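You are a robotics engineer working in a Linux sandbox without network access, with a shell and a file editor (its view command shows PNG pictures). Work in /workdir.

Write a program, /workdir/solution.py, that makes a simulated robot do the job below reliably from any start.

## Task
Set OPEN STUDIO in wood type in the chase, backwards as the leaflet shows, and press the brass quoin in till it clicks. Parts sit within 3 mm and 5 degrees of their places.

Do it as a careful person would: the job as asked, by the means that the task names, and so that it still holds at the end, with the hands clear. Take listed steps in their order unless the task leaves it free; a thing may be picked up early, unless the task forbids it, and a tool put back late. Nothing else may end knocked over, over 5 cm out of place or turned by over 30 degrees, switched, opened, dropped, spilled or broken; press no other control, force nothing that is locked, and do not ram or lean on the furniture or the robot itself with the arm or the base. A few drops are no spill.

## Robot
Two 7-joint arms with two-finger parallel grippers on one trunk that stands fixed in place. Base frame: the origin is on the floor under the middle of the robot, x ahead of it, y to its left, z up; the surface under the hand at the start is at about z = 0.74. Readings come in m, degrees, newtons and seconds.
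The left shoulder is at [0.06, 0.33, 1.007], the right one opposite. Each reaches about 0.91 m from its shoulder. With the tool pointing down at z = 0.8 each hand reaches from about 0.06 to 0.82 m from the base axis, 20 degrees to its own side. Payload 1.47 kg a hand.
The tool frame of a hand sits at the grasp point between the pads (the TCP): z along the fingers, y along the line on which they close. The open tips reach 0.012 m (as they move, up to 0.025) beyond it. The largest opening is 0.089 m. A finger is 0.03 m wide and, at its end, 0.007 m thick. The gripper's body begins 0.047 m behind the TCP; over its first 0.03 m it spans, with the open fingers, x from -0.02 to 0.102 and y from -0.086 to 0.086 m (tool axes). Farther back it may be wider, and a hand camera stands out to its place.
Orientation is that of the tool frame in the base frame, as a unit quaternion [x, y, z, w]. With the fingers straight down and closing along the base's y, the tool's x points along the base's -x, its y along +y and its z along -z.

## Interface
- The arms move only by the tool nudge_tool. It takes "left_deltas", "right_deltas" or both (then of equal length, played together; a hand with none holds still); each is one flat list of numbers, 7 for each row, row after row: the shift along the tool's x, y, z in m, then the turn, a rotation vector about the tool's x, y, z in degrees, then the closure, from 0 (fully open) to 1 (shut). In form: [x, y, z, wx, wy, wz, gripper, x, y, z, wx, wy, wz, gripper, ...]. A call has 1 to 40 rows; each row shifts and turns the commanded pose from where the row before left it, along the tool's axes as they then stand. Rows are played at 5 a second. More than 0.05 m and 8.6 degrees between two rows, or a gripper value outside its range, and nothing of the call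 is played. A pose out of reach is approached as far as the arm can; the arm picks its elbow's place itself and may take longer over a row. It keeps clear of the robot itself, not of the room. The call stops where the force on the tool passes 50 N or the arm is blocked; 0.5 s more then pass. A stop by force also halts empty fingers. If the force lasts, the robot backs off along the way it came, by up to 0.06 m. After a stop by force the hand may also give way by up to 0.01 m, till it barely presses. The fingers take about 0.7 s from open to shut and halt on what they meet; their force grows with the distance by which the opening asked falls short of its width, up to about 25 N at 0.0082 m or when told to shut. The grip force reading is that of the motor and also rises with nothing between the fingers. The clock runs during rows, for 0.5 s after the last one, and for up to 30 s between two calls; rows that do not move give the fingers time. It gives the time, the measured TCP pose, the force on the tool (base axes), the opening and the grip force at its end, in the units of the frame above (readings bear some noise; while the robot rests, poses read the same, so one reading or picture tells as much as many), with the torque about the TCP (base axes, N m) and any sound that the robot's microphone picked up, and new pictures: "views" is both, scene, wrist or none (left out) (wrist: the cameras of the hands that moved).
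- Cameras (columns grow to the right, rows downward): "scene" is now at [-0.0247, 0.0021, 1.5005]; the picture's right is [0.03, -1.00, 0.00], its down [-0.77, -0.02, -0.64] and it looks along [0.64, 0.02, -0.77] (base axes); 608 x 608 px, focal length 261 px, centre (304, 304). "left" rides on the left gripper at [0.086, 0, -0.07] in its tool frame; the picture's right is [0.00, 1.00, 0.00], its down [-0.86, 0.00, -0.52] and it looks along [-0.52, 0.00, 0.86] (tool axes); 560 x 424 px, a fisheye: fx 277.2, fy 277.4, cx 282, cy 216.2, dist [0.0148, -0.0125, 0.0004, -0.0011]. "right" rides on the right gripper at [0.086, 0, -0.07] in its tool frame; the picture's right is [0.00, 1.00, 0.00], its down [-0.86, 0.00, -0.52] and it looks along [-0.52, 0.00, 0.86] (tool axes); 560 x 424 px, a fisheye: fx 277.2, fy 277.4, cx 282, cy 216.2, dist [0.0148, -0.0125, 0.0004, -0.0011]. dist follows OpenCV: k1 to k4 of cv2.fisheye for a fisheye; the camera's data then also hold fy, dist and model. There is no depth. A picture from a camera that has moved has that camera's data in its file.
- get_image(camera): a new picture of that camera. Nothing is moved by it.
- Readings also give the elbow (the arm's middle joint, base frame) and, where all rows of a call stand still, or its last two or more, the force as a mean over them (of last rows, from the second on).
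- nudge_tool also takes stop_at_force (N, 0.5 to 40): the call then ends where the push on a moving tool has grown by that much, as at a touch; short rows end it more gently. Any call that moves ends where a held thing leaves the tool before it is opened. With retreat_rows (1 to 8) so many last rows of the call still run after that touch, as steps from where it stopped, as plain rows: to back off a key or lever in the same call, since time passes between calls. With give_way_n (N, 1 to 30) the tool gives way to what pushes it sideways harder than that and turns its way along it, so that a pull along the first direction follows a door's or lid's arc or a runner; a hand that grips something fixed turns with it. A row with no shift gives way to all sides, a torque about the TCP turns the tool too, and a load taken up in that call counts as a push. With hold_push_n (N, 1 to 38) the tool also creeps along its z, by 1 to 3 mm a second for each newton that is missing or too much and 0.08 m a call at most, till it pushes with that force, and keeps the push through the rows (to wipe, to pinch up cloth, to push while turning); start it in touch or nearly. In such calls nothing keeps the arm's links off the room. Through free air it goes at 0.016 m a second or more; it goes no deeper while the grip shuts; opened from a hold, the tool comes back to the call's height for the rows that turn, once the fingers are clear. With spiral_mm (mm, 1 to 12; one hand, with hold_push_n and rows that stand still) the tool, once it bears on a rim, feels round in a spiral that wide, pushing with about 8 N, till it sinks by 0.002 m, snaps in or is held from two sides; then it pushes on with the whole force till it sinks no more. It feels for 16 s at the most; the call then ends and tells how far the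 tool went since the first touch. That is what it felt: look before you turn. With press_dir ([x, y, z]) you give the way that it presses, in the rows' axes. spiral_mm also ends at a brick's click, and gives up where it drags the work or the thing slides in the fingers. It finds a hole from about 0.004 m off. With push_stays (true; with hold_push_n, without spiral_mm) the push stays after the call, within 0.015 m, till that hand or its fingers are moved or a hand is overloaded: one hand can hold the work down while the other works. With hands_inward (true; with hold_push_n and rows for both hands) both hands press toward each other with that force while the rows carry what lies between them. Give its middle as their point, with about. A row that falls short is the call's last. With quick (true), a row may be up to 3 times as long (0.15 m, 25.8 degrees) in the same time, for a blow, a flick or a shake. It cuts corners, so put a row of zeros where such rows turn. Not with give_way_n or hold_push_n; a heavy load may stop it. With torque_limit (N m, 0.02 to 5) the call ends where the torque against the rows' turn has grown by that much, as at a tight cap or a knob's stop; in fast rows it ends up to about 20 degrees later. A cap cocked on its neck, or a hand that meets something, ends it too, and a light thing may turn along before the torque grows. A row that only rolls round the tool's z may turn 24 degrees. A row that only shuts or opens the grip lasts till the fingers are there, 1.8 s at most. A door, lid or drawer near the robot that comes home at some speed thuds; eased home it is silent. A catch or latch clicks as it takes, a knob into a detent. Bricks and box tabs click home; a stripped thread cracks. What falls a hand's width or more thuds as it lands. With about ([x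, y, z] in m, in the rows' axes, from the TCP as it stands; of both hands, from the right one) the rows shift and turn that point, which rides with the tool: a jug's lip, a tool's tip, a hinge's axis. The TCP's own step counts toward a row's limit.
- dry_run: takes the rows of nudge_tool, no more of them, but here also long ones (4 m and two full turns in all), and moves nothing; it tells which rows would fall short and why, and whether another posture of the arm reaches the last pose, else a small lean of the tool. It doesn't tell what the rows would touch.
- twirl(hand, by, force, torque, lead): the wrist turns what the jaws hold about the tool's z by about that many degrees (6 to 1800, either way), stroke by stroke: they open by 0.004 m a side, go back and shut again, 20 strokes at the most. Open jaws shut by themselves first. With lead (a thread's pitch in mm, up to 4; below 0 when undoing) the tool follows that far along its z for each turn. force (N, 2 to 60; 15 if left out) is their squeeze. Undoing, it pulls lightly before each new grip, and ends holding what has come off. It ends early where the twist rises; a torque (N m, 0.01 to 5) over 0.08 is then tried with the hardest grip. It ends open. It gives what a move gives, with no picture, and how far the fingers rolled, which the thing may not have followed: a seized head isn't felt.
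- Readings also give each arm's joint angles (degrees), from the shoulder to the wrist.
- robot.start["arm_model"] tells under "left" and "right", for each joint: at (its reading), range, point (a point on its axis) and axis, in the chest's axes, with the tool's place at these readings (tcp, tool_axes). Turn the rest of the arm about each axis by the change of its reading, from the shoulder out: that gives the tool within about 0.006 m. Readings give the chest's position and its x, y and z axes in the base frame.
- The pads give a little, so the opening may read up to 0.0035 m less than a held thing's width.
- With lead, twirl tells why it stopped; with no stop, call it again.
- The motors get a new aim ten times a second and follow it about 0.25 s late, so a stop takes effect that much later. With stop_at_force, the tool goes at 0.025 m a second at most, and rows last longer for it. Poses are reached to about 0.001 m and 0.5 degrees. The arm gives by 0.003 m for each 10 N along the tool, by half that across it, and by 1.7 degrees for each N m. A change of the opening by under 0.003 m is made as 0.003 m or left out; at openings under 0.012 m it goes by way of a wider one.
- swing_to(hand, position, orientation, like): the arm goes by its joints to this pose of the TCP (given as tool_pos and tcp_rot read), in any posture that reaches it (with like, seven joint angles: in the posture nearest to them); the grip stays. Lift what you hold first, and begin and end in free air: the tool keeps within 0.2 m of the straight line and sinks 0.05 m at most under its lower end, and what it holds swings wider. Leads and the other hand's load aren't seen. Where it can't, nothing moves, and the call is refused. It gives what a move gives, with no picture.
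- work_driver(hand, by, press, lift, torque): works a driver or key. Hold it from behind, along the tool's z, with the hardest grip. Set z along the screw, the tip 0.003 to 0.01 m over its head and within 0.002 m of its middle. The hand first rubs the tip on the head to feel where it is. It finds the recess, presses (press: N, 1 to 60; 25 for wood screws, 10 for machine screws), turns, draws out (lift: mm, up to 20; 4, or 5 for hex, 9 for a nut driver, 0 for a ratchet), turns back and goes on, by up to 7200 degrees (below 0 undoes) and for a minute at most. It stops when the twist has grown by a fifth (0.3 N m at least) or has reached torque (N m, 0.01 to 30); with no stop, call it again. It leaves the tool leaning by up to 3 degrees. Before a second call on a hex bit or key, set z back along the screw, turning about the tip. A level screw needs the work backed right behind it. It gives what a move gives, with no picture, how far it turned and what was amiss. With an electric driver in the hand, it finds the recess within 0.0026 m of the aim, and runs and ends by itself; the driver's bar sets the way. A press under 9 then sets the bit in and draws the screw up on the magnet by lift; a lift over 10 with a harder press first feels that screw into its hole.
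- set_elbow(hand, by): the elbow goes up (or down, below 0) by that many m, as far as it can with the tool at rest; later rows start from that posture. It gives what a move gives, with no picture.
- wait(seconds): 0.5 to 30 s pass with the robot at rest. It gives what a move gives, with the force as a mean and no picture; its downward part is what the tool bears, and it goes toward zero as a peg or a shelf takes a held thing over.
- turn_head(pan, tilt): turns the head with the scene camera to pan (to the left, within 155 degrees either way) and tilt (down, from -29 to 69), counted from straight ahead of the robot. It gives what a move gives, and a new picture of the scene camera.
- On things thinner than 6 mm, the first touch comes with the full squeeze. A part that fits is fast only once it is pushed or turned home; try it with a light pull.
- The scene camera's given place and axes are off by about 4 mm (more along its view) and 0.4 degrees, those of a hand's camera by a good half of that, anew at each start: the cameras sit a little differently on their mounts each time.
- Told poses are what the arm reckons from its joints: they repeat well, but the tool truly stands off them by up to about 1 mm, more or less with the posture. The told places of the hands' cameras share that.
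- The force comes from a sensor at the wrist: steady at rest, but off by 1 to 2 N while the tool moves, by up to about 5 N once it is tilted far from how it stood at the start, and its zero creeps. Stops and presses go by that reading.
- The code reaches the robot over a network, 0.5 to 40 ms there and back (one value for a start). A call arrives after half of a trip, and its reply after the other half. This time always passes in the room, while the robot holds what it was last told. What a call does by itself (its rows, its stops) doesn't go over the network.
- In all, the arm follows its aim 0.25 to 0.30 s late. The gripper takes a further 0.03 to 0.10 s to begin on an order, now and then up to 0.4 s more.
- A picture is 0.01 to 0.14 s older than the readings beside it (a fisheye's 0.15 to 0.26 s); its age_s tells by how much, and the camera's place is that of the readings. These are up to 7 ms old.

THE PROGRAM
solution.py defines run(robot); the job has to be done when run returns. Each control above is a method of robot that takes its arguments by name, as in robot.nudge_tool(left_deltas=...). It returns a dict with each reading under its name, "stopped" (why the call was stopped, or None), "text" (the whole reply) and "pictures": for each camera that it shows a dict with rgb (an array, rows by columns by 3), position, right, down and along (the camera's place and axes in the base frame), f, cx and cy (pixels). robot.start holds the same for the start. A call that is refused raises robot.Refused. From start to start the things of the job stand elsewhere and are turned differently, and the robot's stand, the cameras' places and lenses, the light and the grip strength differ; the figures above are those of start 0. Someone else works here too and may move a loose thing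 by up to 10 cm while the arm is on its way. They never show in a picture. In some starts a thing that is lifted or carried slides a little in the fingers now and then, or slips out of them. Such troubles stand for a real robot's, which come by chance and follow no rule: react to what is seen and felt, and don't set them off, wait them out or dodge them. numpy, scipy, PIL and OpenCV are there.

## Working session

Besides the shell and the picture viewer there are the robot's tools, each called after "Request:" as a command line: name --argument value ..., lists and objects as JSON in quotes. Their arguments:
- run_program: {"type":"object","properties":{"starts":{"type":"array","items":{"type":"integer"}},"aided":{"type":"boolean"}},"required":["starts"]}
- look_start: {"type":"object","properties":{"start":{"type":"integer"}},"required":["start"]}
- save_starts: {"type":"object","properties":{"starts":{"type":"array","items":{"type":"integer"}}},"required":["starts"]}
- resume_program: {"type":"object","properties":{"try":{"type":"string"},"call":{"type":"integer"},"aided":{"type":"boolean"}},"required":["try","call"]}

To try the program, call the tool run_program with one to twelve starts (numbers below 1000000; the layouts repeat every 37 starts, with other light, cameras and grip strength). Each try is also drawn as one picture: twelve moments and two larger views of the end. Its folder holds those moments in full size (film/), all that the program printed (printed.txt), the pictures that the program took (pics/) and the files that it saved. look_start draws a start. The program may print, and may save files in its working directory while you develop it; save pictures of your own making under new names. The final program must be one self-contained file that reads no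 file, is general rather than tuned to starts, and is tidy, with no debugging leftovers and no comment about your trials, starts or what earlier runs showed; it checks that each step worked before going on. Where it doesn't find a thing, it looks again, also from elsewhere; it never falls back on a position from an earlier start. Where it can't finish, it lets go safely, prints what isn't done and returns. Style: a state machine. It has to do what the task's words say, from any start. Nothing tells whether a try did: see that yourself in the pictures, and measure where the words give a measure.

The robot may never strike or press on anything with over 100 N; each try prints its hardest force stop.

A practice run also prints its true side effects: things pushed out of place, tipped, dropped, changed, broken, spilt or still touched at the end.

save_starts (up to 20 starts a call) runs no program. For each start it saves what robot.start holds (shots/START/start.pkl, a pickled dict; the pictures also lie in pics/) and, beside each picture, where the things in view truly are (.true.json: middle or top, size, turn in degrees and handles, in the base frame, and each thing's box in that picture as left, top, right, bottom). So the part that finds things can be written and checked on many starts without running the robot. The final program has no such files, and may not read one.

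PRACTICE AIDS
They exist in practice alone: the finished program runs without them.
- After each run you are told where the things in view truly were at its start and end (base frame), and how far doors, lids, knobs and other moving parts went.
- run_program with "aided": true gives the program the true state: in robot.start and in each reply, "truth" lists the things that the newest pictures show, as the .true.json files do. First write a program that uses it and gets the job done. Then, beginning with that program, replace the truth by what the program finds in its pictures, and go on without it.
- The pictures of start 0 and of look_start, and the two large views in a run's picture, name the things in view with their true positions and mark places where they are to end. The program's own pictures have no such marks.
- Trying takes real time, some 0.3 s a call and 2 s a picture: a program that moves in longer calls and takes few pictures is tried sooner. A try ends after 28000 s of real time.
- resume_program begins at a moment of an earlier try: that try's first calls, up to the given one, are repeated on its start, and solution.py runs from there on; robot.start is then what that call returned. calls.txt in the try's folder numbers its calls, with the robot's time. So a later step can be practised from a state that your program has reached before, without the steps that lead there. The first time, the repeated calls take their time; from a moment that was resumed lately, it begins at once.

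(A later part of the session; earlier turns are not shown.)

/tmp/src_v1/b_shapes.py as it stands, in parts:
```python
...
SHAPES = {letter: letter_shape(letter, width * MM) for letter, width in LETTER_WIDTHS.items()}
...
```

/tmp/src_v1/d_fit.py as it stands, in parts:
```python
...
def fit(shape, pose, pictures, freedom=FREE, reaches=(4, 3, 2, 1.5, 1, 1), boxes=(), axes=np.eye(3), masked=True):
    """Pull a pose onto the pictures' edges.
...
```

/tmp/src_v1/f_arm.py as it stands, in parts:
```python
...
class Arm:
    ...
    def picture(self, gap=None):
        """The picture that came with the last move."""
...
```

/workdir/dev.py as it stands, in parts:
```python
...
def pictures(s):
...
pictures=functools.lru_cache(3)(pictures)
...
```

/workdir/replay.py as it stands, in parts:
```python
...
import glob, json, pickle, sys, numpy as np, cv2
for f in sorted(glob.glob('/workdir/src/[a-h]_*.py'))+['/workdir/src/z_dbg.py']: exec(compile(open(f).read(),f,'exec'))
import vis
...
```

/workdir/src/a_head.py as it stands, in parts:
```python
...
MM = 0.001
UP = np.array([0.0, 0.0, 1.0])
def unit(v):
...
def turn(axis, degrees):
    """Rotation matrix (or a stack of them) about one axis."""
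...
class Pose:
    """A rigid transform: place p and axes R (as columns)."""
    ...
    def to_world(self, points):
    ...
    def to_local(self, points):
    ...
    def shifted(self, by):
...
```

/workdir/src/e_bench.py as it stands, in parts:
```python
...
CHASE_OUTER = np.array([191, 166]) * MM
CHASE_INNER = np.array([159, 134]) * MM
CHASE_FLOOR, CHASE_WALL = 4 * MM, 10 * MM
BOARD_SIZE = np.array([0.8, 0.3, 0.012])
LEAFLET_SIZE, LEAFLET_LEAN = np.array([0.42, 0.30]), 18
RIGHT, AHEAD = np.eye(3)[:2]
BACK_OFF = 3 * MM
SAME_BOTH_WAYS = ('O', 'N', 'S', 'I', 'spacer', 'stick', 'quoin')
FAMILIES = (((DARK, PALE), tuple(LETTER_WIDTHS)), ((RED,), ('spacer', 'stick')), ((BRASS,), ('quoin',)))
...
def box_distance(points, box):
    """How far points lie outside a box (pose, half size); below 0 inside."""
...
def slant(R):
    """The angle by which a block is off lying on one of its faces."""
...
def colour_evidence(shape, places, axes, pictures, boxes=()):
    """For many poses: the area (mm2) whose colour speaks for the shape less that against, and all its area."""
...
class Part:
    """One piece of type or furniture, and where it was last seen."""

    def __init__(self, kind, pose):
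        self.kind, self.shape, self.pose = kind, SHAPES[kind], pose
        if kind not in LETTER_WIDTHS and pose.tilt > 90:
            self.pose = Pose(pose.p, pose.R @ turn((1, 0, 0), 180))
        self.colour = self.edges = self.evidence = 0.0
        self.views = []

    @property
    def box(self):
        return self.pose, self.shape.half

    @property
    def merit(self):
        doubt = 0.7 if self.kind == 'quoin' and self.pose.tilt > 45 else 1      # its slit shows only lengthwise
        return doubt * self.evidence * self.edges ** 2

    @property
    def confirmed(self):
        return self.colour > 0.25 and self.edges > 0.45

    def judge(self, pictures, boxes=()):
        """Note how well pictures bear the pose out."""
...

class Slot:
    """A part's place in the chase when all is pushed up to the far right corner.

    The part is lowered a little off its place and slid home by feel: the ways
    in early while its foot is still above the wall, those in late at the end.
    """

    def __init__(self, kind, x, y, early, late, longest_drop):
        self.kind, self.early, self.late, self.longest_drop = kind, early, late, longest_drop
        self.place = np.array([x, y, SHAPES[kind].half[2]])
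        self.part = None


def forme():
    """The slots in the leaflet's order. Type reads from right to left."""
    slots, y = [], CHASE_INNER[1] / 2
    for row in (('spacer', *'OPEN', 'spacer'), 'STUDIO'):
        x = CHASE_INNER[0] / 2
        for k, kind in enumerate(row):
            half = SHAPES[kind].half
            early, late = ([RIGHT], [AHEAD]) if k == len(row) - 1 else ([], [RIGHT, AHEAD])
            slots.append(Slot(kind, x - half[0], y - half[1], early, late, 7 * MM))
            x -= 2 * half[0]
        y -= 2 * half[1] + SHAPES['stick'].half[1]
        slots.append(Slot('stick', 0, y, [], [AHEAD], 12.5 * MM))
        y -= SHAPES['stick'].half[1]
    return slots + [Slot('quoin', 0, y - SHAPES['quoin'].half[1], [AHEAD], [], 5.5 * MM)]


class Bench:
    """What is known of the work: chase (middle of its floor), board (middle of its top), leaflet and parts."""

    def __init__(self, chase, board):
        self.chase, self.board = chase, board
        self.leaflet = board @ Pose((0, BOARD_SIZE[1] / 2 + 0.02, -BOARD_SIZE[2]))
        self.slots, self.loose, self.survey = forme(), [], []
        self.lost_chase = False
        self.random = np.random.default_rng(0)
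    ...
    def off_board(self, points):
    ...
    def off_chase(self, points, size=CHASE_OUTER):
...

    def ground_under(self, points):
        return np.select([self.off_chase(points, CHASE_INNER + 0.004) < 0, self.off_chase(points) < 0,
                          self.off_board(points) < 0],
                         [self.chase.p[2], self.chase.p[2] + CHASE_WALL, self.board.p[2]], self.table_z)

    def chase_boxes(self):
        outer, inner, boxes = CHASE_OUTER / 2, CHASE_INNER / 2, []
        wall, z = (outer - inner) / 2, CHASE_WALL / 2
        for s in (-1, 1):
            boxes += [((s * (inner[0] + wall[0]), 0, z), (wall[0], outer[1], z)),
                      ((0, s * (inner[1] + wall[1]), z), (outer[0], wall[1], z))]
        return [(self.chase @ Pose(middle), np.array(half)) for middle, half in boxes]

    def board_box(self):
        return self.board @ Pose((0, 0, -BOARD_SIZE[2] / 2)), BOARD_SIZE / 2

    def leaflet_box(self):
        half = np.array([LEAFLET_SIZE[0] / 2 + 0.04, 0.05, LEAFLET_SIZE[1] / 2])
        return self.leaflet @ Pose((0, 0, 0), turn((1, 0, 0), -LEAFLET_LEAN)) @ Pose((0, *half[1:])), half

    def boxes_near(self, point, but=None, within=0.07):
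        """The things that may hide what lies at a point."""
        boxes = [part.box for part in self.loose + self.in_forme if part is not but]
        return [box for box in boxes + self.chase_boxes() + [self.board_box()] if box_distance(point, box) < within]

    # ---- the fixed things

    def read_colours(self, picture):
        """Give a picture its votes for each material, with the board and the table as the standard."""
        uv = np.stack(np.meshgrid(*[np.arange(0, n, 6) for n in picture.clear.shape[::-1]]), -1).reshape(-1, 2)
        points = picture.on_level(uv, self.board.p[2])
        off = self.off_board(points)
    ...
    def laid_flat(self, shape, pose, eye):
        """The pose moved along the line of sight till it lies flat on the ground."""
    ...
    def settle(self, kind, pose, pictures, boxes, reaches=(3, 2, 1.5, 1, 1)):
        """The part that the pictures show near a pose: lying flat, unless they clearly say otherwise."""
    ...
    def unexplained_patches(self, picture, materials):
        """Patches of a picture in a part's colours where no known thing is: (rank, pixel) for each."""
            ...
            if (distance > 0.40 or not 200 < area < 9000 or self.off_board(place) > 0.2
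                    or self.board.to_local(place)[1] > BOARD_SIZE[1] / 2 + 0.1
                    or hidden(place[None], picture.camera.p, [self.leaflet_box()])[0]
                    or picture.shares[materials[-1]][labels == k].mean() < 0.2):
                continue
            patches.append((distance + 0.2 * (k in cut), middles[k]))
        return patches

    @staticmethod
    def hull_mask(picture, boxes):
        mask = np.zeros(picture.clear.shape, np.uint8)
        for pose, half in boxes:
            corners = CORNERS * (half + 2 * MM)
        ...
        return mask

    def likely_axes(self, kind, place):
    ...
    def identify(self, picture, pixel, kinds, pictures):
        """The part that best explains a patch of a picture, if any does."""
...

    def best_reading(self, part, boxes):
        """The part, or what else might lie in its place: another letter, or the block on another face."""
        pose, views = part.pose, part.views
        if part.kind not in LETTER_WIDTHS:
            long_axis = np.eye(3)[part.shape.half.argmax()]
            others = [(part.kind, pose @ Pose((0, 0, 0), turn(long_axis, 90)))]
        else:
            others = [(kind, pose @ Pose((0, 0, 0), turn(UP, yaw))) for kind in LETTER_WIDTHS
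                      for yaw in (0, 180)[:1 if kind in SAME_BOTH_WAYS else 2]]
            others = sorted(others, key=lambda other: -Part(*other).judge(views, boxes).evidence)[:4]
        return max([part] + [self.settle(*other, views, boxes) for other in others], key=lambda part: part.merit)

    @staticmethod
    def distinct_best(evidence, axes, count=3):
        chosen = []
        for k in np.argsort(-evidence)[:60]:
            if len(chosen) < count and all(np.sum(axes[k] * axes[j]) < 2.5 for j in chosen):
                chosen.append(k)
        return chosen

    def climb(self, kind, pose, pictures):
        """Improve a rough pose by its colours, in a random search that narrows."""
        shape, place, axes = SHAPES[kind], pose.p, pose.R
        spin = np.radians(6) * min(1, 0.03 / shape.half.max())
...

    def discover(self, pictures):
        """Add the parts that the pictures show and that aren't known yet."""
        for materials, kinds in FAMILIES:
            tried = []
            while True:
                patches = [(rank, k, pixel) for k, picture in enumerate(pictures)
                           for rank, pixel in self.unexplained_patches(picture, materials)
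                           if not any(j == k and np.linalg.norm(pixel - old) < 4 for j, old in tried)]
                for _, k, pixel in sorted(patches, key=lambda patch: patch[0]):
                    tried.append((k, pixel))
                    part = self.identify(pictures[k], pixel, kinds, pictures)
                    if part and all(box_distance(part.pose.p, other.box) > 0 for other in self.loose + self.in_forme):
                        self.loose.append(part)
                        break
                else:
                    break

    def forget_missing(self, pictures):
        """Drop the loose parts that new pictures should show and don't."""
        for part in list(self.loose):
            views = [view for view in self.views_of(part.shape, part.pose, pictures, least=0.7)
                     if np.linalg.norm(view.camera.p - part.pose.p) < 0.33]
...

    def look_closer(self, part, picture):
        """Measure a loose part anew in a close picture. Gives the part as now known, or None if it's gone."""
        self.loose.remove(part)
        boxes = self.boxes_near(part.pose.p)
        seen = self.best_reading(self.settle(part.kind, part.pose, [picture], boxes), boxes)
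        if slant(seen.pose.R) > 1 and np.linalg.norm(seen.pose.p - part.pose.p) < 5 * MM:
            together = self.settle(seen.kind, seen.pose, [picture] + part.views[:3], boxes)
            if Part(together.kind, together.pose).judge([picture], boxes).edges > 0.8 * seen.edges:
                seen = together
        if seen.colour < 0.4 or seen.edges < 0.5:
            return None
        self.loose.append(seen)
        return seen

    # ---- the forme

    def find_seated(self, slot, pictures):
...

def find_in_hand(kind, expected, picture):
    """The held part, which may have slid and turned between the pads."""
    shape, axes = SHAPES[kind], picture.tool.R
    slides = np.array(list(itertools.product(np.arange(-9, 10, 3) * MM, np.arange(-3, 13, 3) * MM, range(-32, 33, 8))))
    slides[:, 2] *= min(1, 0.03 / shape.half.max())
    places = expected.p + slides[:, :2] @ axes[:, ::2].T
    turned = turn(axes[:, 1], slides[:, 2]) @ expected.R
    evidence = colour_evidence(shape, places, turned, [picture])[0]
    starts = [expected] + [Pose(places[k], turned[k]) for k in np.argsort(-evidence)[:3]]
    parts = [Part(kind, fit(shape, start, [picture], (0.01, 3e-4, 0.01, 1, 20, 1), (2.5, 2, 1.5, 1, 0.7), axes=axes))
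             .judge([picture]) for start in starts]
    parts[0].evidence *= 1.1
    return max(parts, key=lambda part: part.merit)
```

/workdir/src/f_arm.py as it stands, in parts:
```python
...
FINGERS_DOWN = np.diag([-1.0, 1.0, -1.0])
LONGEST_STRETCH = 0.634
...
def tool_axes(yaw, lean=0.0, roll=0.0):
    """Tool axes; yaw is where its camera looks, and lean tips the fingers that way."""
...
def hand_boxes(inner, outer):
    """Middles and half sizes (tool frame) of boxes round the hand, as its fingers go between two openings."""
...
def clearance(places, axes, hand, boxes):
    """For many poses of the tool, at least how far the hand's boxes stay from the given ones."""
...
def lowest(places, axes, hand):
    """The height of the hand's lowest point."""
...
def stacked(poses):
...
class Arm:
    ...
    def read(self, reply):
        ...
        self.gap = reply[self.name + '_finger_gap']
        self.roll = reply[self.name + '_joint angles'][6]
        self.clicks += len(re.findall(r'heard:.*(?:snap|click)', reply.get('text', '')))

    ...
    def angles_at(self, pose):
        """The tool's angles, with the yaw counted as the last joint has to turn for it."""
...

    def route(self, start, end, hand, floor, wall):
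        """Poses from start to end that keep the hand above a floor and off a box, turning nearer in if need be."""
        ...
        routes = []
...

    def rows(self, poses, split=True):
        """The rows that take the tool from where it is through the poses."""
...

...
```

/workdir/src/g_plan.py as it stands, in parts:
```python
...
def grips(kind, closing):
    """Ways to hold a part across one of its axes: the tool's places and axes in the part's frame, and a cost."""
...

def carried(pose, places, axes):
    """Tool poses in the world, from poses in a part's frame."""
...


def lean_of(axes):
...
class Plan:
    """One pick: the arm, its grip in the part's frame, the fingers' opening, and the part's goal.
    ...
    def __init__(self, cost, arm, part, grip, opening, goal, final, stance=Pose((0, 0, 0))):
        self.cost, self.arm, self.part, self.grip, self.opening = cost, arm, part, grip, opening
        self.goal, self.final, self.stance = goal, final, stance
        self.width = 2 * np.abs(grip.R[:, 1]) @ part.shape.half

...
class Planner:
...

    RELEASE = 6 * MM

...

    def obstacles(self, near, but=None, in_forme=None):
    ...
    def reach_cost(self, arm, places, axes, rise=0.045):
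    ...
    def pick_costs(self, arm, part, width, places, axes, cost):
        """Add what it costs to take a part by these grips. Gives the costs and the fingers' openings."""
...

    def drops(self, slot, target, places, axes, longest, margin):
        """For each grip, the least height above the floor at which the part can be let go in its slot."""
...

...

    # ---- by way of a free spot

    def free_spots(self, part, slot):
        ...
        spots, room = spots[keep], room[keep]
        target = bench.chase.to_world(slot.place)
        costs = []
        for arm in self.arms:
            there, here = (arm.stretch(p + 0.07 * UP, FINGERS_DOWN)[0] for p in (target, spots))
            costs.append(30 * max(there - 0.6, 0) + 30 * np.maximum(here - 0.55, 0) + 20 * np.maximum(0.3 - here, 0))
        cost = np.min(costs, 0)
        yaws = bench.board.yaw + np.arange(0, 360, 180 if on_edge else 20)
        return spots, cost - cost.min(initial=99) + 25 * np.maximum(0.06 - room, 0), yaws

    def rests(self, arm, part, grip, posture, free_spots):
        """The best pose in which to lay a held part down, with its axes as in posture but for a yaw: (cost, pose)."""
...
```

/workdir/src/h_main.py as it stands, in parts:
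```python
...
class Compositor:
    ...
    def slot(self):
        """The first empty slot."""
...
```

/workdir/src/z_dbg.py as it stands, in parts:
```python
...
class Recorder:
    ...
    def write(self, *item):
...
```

```bash
cd /workdir && rm -rf /tmp/src_v2 && cp -r src /tmp/src_v2 && python3 - <<'E'
import re
def sub(path, old, new, count=1):
    s=open(path).read()
    assert s.count(old)>=1, (path, old[:60])
    assert count!=1 or s.count(old)==1, (path, 'many', old[:60])
    open(path,'w').write(s.replace(old,new))
def between(path, a, b, new):
    s=open(path).read(); i=s.index(a); j=s.index(b,i) if b else len(s)
    open(path,'w').write(s[:i]+new+s[j:])
E='src/e_bench.py'
between(E,'class Slot:','class Bench:','''class Slot:
    """A part's place in the chase when all is pushed up to the far right corner.

    The part is lowered a little off and slid up by feel: along the ways in
    early while its foot is above the wall, along those in late before it's let
    go. Type is let go short of its row, where the fingers have room beside it;
    sticks and quoin are let go in place, from the height drop.
    """

    def __init__(self, kind, x, y, early, late, short=0.0, drop=0.8 * MM):
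        self.kind, self.early, self.late, self.short, self.drop = kind, early, late, short, drop
        self.place = np.array([x, y, SHAPES[kind].half[2]])
        self.part = None


def forme():
    """The slots in the leaflet's order. Type reads from right to left."""
    slots, y = [], CHASE_INNER[1] / 2
    for row in (('spacer', *'OPEN', 'spacer'), 'STUDIO'):
        x = CHASE_INNER[0] / 2
        for k, kind in enumerate(row):
            half = SHAPES[kind].half
            early, late = ([RIGHT], []) if k == len(row) - 1 else ([], [RIGHT])
            slots.append(Slot(kind, x - half[0], y - half[1], early, late, short=16 * MM))
            x -= 2 * half[0]
        y -= 2 * half[1] + SHAPES['stick'].half[1]
        slots.append(Slot('stick', 0, y, [], [AHEAD], drop=10 * MM))
        y -= SHAPES['stick'].half[1]
    return slots + [Slot('quoin', 0, y - SHAPES['quoin'].half[1], [AHEAD], [], drop=3 * MM)]


''')
between(E,'    def ground_under(self, points):','    def board_box(self):','''    def ground_under(self, points):
        ground = np.select([self.off_chase(points, CHASE_INNER + 0.004) < 0, self.off_chase(points) < 0,
                            self.off_board(points) < 0],
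                           [self.chase.p[2], self.chase.p[2] + CHASE_WALL, self.board.p[2]], self.table_z)
        for part in self.in_forme:
            over = (np.abs(part.pose.to_local(points)) < part.shape.half + 1 * MM)[..., :2].all(-1)
            ground = np.where(over, part.pose.p[2] + part.shape.half[2], ground)
        return ground

    def chase_boxes(self):
        """Its floor, its walls and the ribs that hold the quoin."""
        outer, inner = CHASE_OUTER / 2, CHASE_INNER / 2
        wall, z = (outer - inner) / 2, CHASE_WALL / 2
        boxes = [((0, 0, -CHASE_FLOOR / 2), (*outer, CHASE_FLOOR / 2))]
        for s in (-1, 1):
            boxes += [((s * (inner[0] + wall[0]), 0, z), (wall[0], outer[1], z)),
                      ((0, s * (inner[1] + wall[1]), z), (outer[0], wall[1], z)),
                      ((s * RIB_PLACE, RIB_SIZE[1] / 2 - inner[1], RIB_SIZE[2] / 2), RIB_SIZE / 2)]
        return [(self.chase @ Pose(middle), np.array(half)) for middle, half in boxes]

    def way_round(self, start, end):
        """Corners by which a part gets into the chase without passing over what is set."""
        if not self.in_forme or self.off_chase(start) < 0 or self.off_chase(end) > 0:
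            return []
        x, y, z = self.chase.to_local(start)
        side = np.copysign(CHASE_INNER[0] / 2 + 0.035, x)
        front = min(slot.place[1] - slot.part.shape.half[1] for slot in self.slots if slot.part) - 0.035
        corners = [(side, y, z)] * int(abs(x) < abs(side)) + [(side, front, z)]
        return list(self.chase.to_world(corners)) if y > front else []

''')
sub(E,'CHASE_FLOOR, CHASE_WALL = 4 * MM, 10 * MM\n','CHASE_FLOOR, CHASE_WALL = 4 * MM, 10 * MM\nRIB_SIZE, RIB_PLACE = np.array([6, 17, 4]) * MM, 32 * MM\n')
sub(E,'''    @property
    def confirmed(self):''','''    @property
    def unreadable(self):
        """Whether it's a letter that doesn't lie face up."""
        return self.kind in LETTER_WIDTHS and self.pose.tilt > 50

    @property
    def confirmed(self):''')
between(E,'    def best_reading(self, part, boxes):','    @staticmethod\n    def distinct_best','''    def best_reading(self, part, boxes):
        """The part, or what else might lie in its place: another letter, or the block on another face."""
        pose, views = part.pose, part.views
        if part.kind in LETTER_WIDTHS:
            unseen = collections.Counter('OPENSTUDIO') - collections.Counter(
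                other.kind for other in self.loose + self.in_forme if not other.unreadable)
            others = [Part(kind, pose @ Pose((0, 0, 0), turn(AHEAD, roll) @ turn(UP, yaw)))
                      for kind in LETTER_WIDTHS for roll in (0, 90, 180, 270)
                      for yaw in (0, 180)[:1 if kind in SAME_BOTH_WAYS else 2]]
            others = [other for other in others if not other.unreadable or other.kind in unseen
                      and (part.unreadable or part.edges < 0.7)]
            for other in others:
                if slant(pose.R) < 1:
                    other.pose = self.laid_flat(other.shape, other.pose, other.pose.p + UP)
            others = sorted(others, key=lambda other: -other.judge(views, boxes).merit)[:4 + 4 * part.unreadable]
            bonus = 1 if not part.unreadable else 1.1 if part.kind in unseen else 0.7
        else:
            long_axis = np.eye(3)[part.shape.half.argmax()]
            others, bonus = [Part(part.kind, pose @ Pose((0, 0, 0), turn(long_axis, 90)))], 1
        rival = max((self.settle(other.kind, other.pose, views, boxes) for other in others), key=lambda other: other.merit)
        return rival if rival.merit > bonus * part.merit else part

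''')
between(E,'    def discover(self, pictures):','    def forget_missing','''    def discover(self, pictures):
        """Add the parts that the pictures show and that aren't known yet."""
        known = len(self.loose)
        for materials, kinds in FAMILIES:
            tried = []
            while True:
                patches = [(rank, k, pixel) for k, picture in enumerate(pictures)
                           for rank, pixel in self.unexplained_patches(picture, materials)
                           if not any(j == k and np.linalg.norm(pixel - old) < 4 for j, old in tried)]
                for _, k, pixel in sorted(patches, key=lambda patch: patch[0]):
                    tried.append((k, pixel))
                    part = self.identify(pictures[k], pixel, kinds, pictures)
                    if part and all(box_distance(part.pose.p, other.box) > 0 for other in self.loose + self.in_forme):
                        self.loose.append(part)
                        break
                else:
                    break
        self.loose[known:] = [self.best_reading(part, self.boxes_near(part.pose.p, but=part)) if part.unreadable else part
                              for part in self.loose[known:]]

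''')
between(E,'    def look_closer(self, part, picture):','    # ---- the forme','''    def look_closer(self, part, picture):
        """Measure a loose part anew in a close picture. Gives the part as now known, or None if it's gone."""
        self.loose.remove(part)
        boxes = self.boxes_near(part.pose.p)
        seen = self.settle(part.kind, part.pose, [picture], boxes)
        if max(seen.pose.tilt, part.pose.tilt) > 1 and np.linalg.norm(seen.pose.p - part.pose.p) < 6 * MM:
            together = self.settle(part.kind, part.pose, [picture] + part.views[:3], boxes)
            if Part(together.kind, together.pose).judge([picture], boxes).edges > 0.8 * seen.edges:
                seen = together
        seen = self.best_reading(seen, boxes)
        if not seen.confirmed or seen.colour + seen.edges < 0.9:
            return None
        self.loose.append(seen)
        return seen

''')
between(E,'def find_in_hand(',None,'''def find_in_hand(kind, expected, picture):
    """The held part: as it was taken, unless the picture clearly shows that it slid down or turned between the pads."""
    shape, axes = SHAPES[kind], picture.tool.R[:, [1]]
    axes = np.column_stack([unit(np.cross(axes[:, 0], UP)), axes[:, 0], UP])

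    def fitted(start, freedom):
        return Part(kind, fit(shape, start, [picture], freedom, (2.5, 2, 1.5, 1, 0.7), axes=axes)).judge([picture])

    still = fitted(expected, (1.5 * MM, 0.3 * MM, 0.15 * MM, 1, 1, 1))
    slides = np.array(list(itertools.product(np.arange(-9, 10, 3) * MM, np.arange(0, -13, -3) * MM, range(-32, 33, 8))))
    slides[:, 2] *= min(1, 0.03 / shape.half.max())
    places = expected.p + slides[:, :2] @ axes[:, ::2].T
    turned = turn(axes[:, 1], slides[:, 2]) @ expected.R
    evidence = colour_evidence(shape, places, turned, [picture])[0]
    slid = [fitted(start, (3 * MM, 0.3 * MM, 0.01, 1, 20, 1))
            for start in [expected] + [Pose(places[k], turned[k]) for k in np.argsort(-evidence)[:3]]]
    return max([part for part in slid if part.merit > 1.2 * still.merit and part.pose.p[2] < expected.p[2] + 2 * MM]
               + [still], key=lambda part: part.merit)
''')
sub(E,'''    shape, axes = SHAPES[kind], picture.tool.R[:, [1]]
    axes = np.column_stack([unit(np.cross(axes[:, 0], UP)), axes[:, 0], UP])
''','''    shape, across = SHAPES[kind], picture.tool.R[:, 1]
    axes = np.column_stack([unit(np.cross(across, UP)), across, UP])
''')

F='src/f_arm.py'
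sub(F,'''        self.roll = reply[self.name + '_joint angles'][6]
''','''        self.swivel, self.roll = reply[self.name + '_joint angles'][2::4]
''')
between(F,'    def route(self','    def rows(self','''    def route(self, start, end, hand, floor, wall, corners=(), step=0.04):
        """Poses from start to end that keep the hand above a floor and off a box.

        They pass the corners if these are in reach, and the hand turns nearer in if it must.
        """
        first, last = self.angles_at(start), self.angles_at(end)
        room = min(0.02, clearance(*stacked([start, end]), hand, [wall]).min() - 0.002)
        routes = []
        for via, pull in itertools.product((corners, ()), (0, 0.04, 0.08, 0.13, 0.2)):
            inward = [p - pull * unit((p - self.shoulder) * (1, 0.4, 0)) for p in (start.p, end.p)]
            turning = np.array([inward[0], *via, inward[1]])
            gone = np.cumsum([0, *np.linalg.norm(np.diff(turning, axis=0), axis=1) + 1e-6])
            stops = [(start.p, first), *zip(turning, first + np.outer(gone / gone[-1], last - first)), (end.p, last)]
            poses = []
            for (p, a), (q, b) in zip(stops, stops[1:]):
                count = int(np.ceil(max(np.linalg.norm(q - p) / step, np.abs(b - a).sum() / 8) - 1e-6))
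                poses += [Pose(p + t * (q - p), tool_axes(*(a + t * (b - a)))) for t in np.arange(1, count + 1) / count]
            poses = [pose.shifted(UP * max(0, floor - lowest(pose.p, pose.R, hand))) for pose in poses[:-1]] + [end]
            places, axes = stacked(poses)
            fault = (max(room - clearance(places, axes, hand, [wall]).min(), 0)
                     + max(self.stretch(places, axes)[0].max() - LONGEST_STRETCH - 0.002, 0))
            if fault == 0:
                return poses
            routes.append((fault, poses))
        return min(routes, key=lambda route: route[0])[1]

''')

G='src/g_plan.py'
sub(G,'RELEASE = 6 * MM','RELEASE = 5 * MM')
between(G,'    def drops(self','    # ---- by way of a free spot','''    def drops(self, slot, target, places, axes, spare, margin):
        """For each grip, the least height above the floor at which the part can be let go in its slot."""
        bench, width = self.bench, 2 * SHAPES[slot.kind].half[1]
        hand = hand_boxes(width, width + self.RELEASE)
        packed = [(bench.chase @ Pose(other.place), other.part.shape.half + (margin, 0, 0))
                  for other in bench.slots if other.part]
        boxes = [box for box in self.obstacles(target.p, in_forme=packed) if box_distance(target.p, box) < 0.14]
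        places, axes = carried(target, places, axes)
        drop, waiting = np.full(len(places), np.inf), np.arange(len(places))
        for height in np.arange(max(slot.drop - 2 * MM, 0.8 * MM), slot.drop + spare, 0.6 * MM):
            room = np.min([clearance(places[waiting] + bench.chase.R @ way + height * UP, axes[waiting], hand, boxes)
                           for way in (0 * UP, -sum(slot.early + slot.late) * BACK_OFF)], 0)
            drop[waiting[room > 1.4 * MM]] = height
            waiting = waiting[room <= 1.4 * MM]
        return drop

    def targets(self, slot):
        """The pose in which a slot's part is let go; two if it looks the same either way round."""
        return [self.bench.chase @ Pose(slot.place - slot.short * AHEAD, turn(UP, yaw))
                for yaw in ((0, 180) if slot.kind in SAME_BOTH_WAYS else (0,))]

    def set_costs(self, arm, slot, target, places, axes, cost):
        """Add what it costs to set a part by these grips."""
        cost = cost + self.reach_cost(arm, *carried(target, places, axes), rise=0.035)
        chosen = np.flatnonzero(cost < min(cost.min() + 6, 99))
        drop = np.full(len(cost), np.inf)
        drop[chosen] = self.drops(slot, target, places[chosen], axes[chosen], 3 * MM, 1 * MM)
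        return cost + 0.3 * (drop - slot.drop) / MM

    def direct(self, part, slot):
        """Plans that take a part straight to its slot."""
        places, axes, cost = setting_grips(part.kind)
        plans = []
        for arm in self.arms if part.pose.tilt < 50 else ():
            pick, opening = self.pick_costs(arm, part, 2 * part.shape.half[1], places, axes, cost)
            for target in self.targets(slot):
                total = self.set_costs(arm, slot, target, places, axes, pick)
                for flip in (-1, 1):
                    k = np.where(axes[:, 1, 1] * flip > 0, total, np.inf).argmin()
                    if np.isfinite(total[k]) and axes[k, 1, 1] * flip > 0:
                        plans.append(Plan(total[k], arm, part, Pose(places[k], axes[k]), opening[k], target, True))
        return plans

''')
sub(G,'''def carried(pose''','''def setting_grips(kind):
    """The grips by which a part can go into the chase."""
    places, axes, cost = grips(kind, 1)
    upright = lean_of(axes) < 40
    return places[upright], axes[upright], cost[upright]


def carried(pose''')
between(G,'        target = bench.chase.to_world(slot.place)\n','    def rests(self','''        costs = []
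        for arm in self.arms:
            setting = self.set_costs(arm, slot, self.targets(slot)[0], *setting_grips(slot.kind)).min()
            stretch = arm.stretch(spots + 0.07 * UP, FINGERS_DOWN)[0]
            costs.append(min(setting, 20) + 30 * np.maximum(stretch - 0.55, 0) + 20 * np.maximum(0.3 - stretch, 0))
        yaws = bench.board.yaw + np.arange(0, 360, 180 if on_edge else 20)
        return spots, np.min(costs, 0) + 25 * np.maximum(0.06 - room, 0), yaws

''')
sub(G,'''        self.cost, self.arm, self.part, self.grip, self.opening = cost, arm, part, grip, opening
''','''        self.cost = cost + 20 * max(0.7 - part.edges, 0)
        self.arm, self.part, self.grip, self.opening = arm, part, grip, opening
''')
E
cat > /tmp/ed.py <<'E'
def sub(path, old, new, count=1):
    s=open(path).read()
    assert s.count(old)>=1, (path, old[:60])
    assert count!=1 or s.count(old)==1, (path, 'many', old[:60])
    open(path,'w').write(s.replace(old,new))
def between(path, a, b, new):
    s=open(path).read(); i=s.index(a); j=s.index(b,i) if b else len(s)
    open(path,'w').write(s[:i]+new+s[j:])
A,B,C,D,E,F,G,H,Z=['/workdir/src/'+n+'.py' for n in 'a_head b_shapes c_picture d_fit e_bench f_arm g_plan h_main z_dbg'.split()]
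E
grep -E 'touch|push' runs/009_start1[04]/log.txt runs/008_start[17]/log.txt | cut -c1-150
```

```text
runs/009_start10/log.txt:* touch [-0.049 -1.050  0.651] 0 0
runs/009_start10/log.txt:* push 22 [-0.049 -1.150 -0.549] [-6.3  6.1 21.6] 1
runs/009_start14/log.txt:* touch [ 0.1 -0.3  1.4] 0 0
runs/009_start14/log.txt:* push 22 [0.567 0.179 0.020] [-8.2 -4.6 20.7] 1
runs/008_start1/log.txt:* push [0.628 0.542 0.645] time: 621.0
runs/008_start1/log.txt:* push [ 0.828  0.542 -0.455] time: 623.6
runs/008_start1/log.txt:* push [ 0.928  0.842 -0.455] time: 626.1
runs/008_start7/log.txt:* push [0.869 0.012 1.150] time: 616.3
runs/008_start7/log.txt:* push [0.869 0.112 0.150] time: 618.9
runs/008_start7/log.txt:* push [0.969 0.212 0.150] time: 621.4
```

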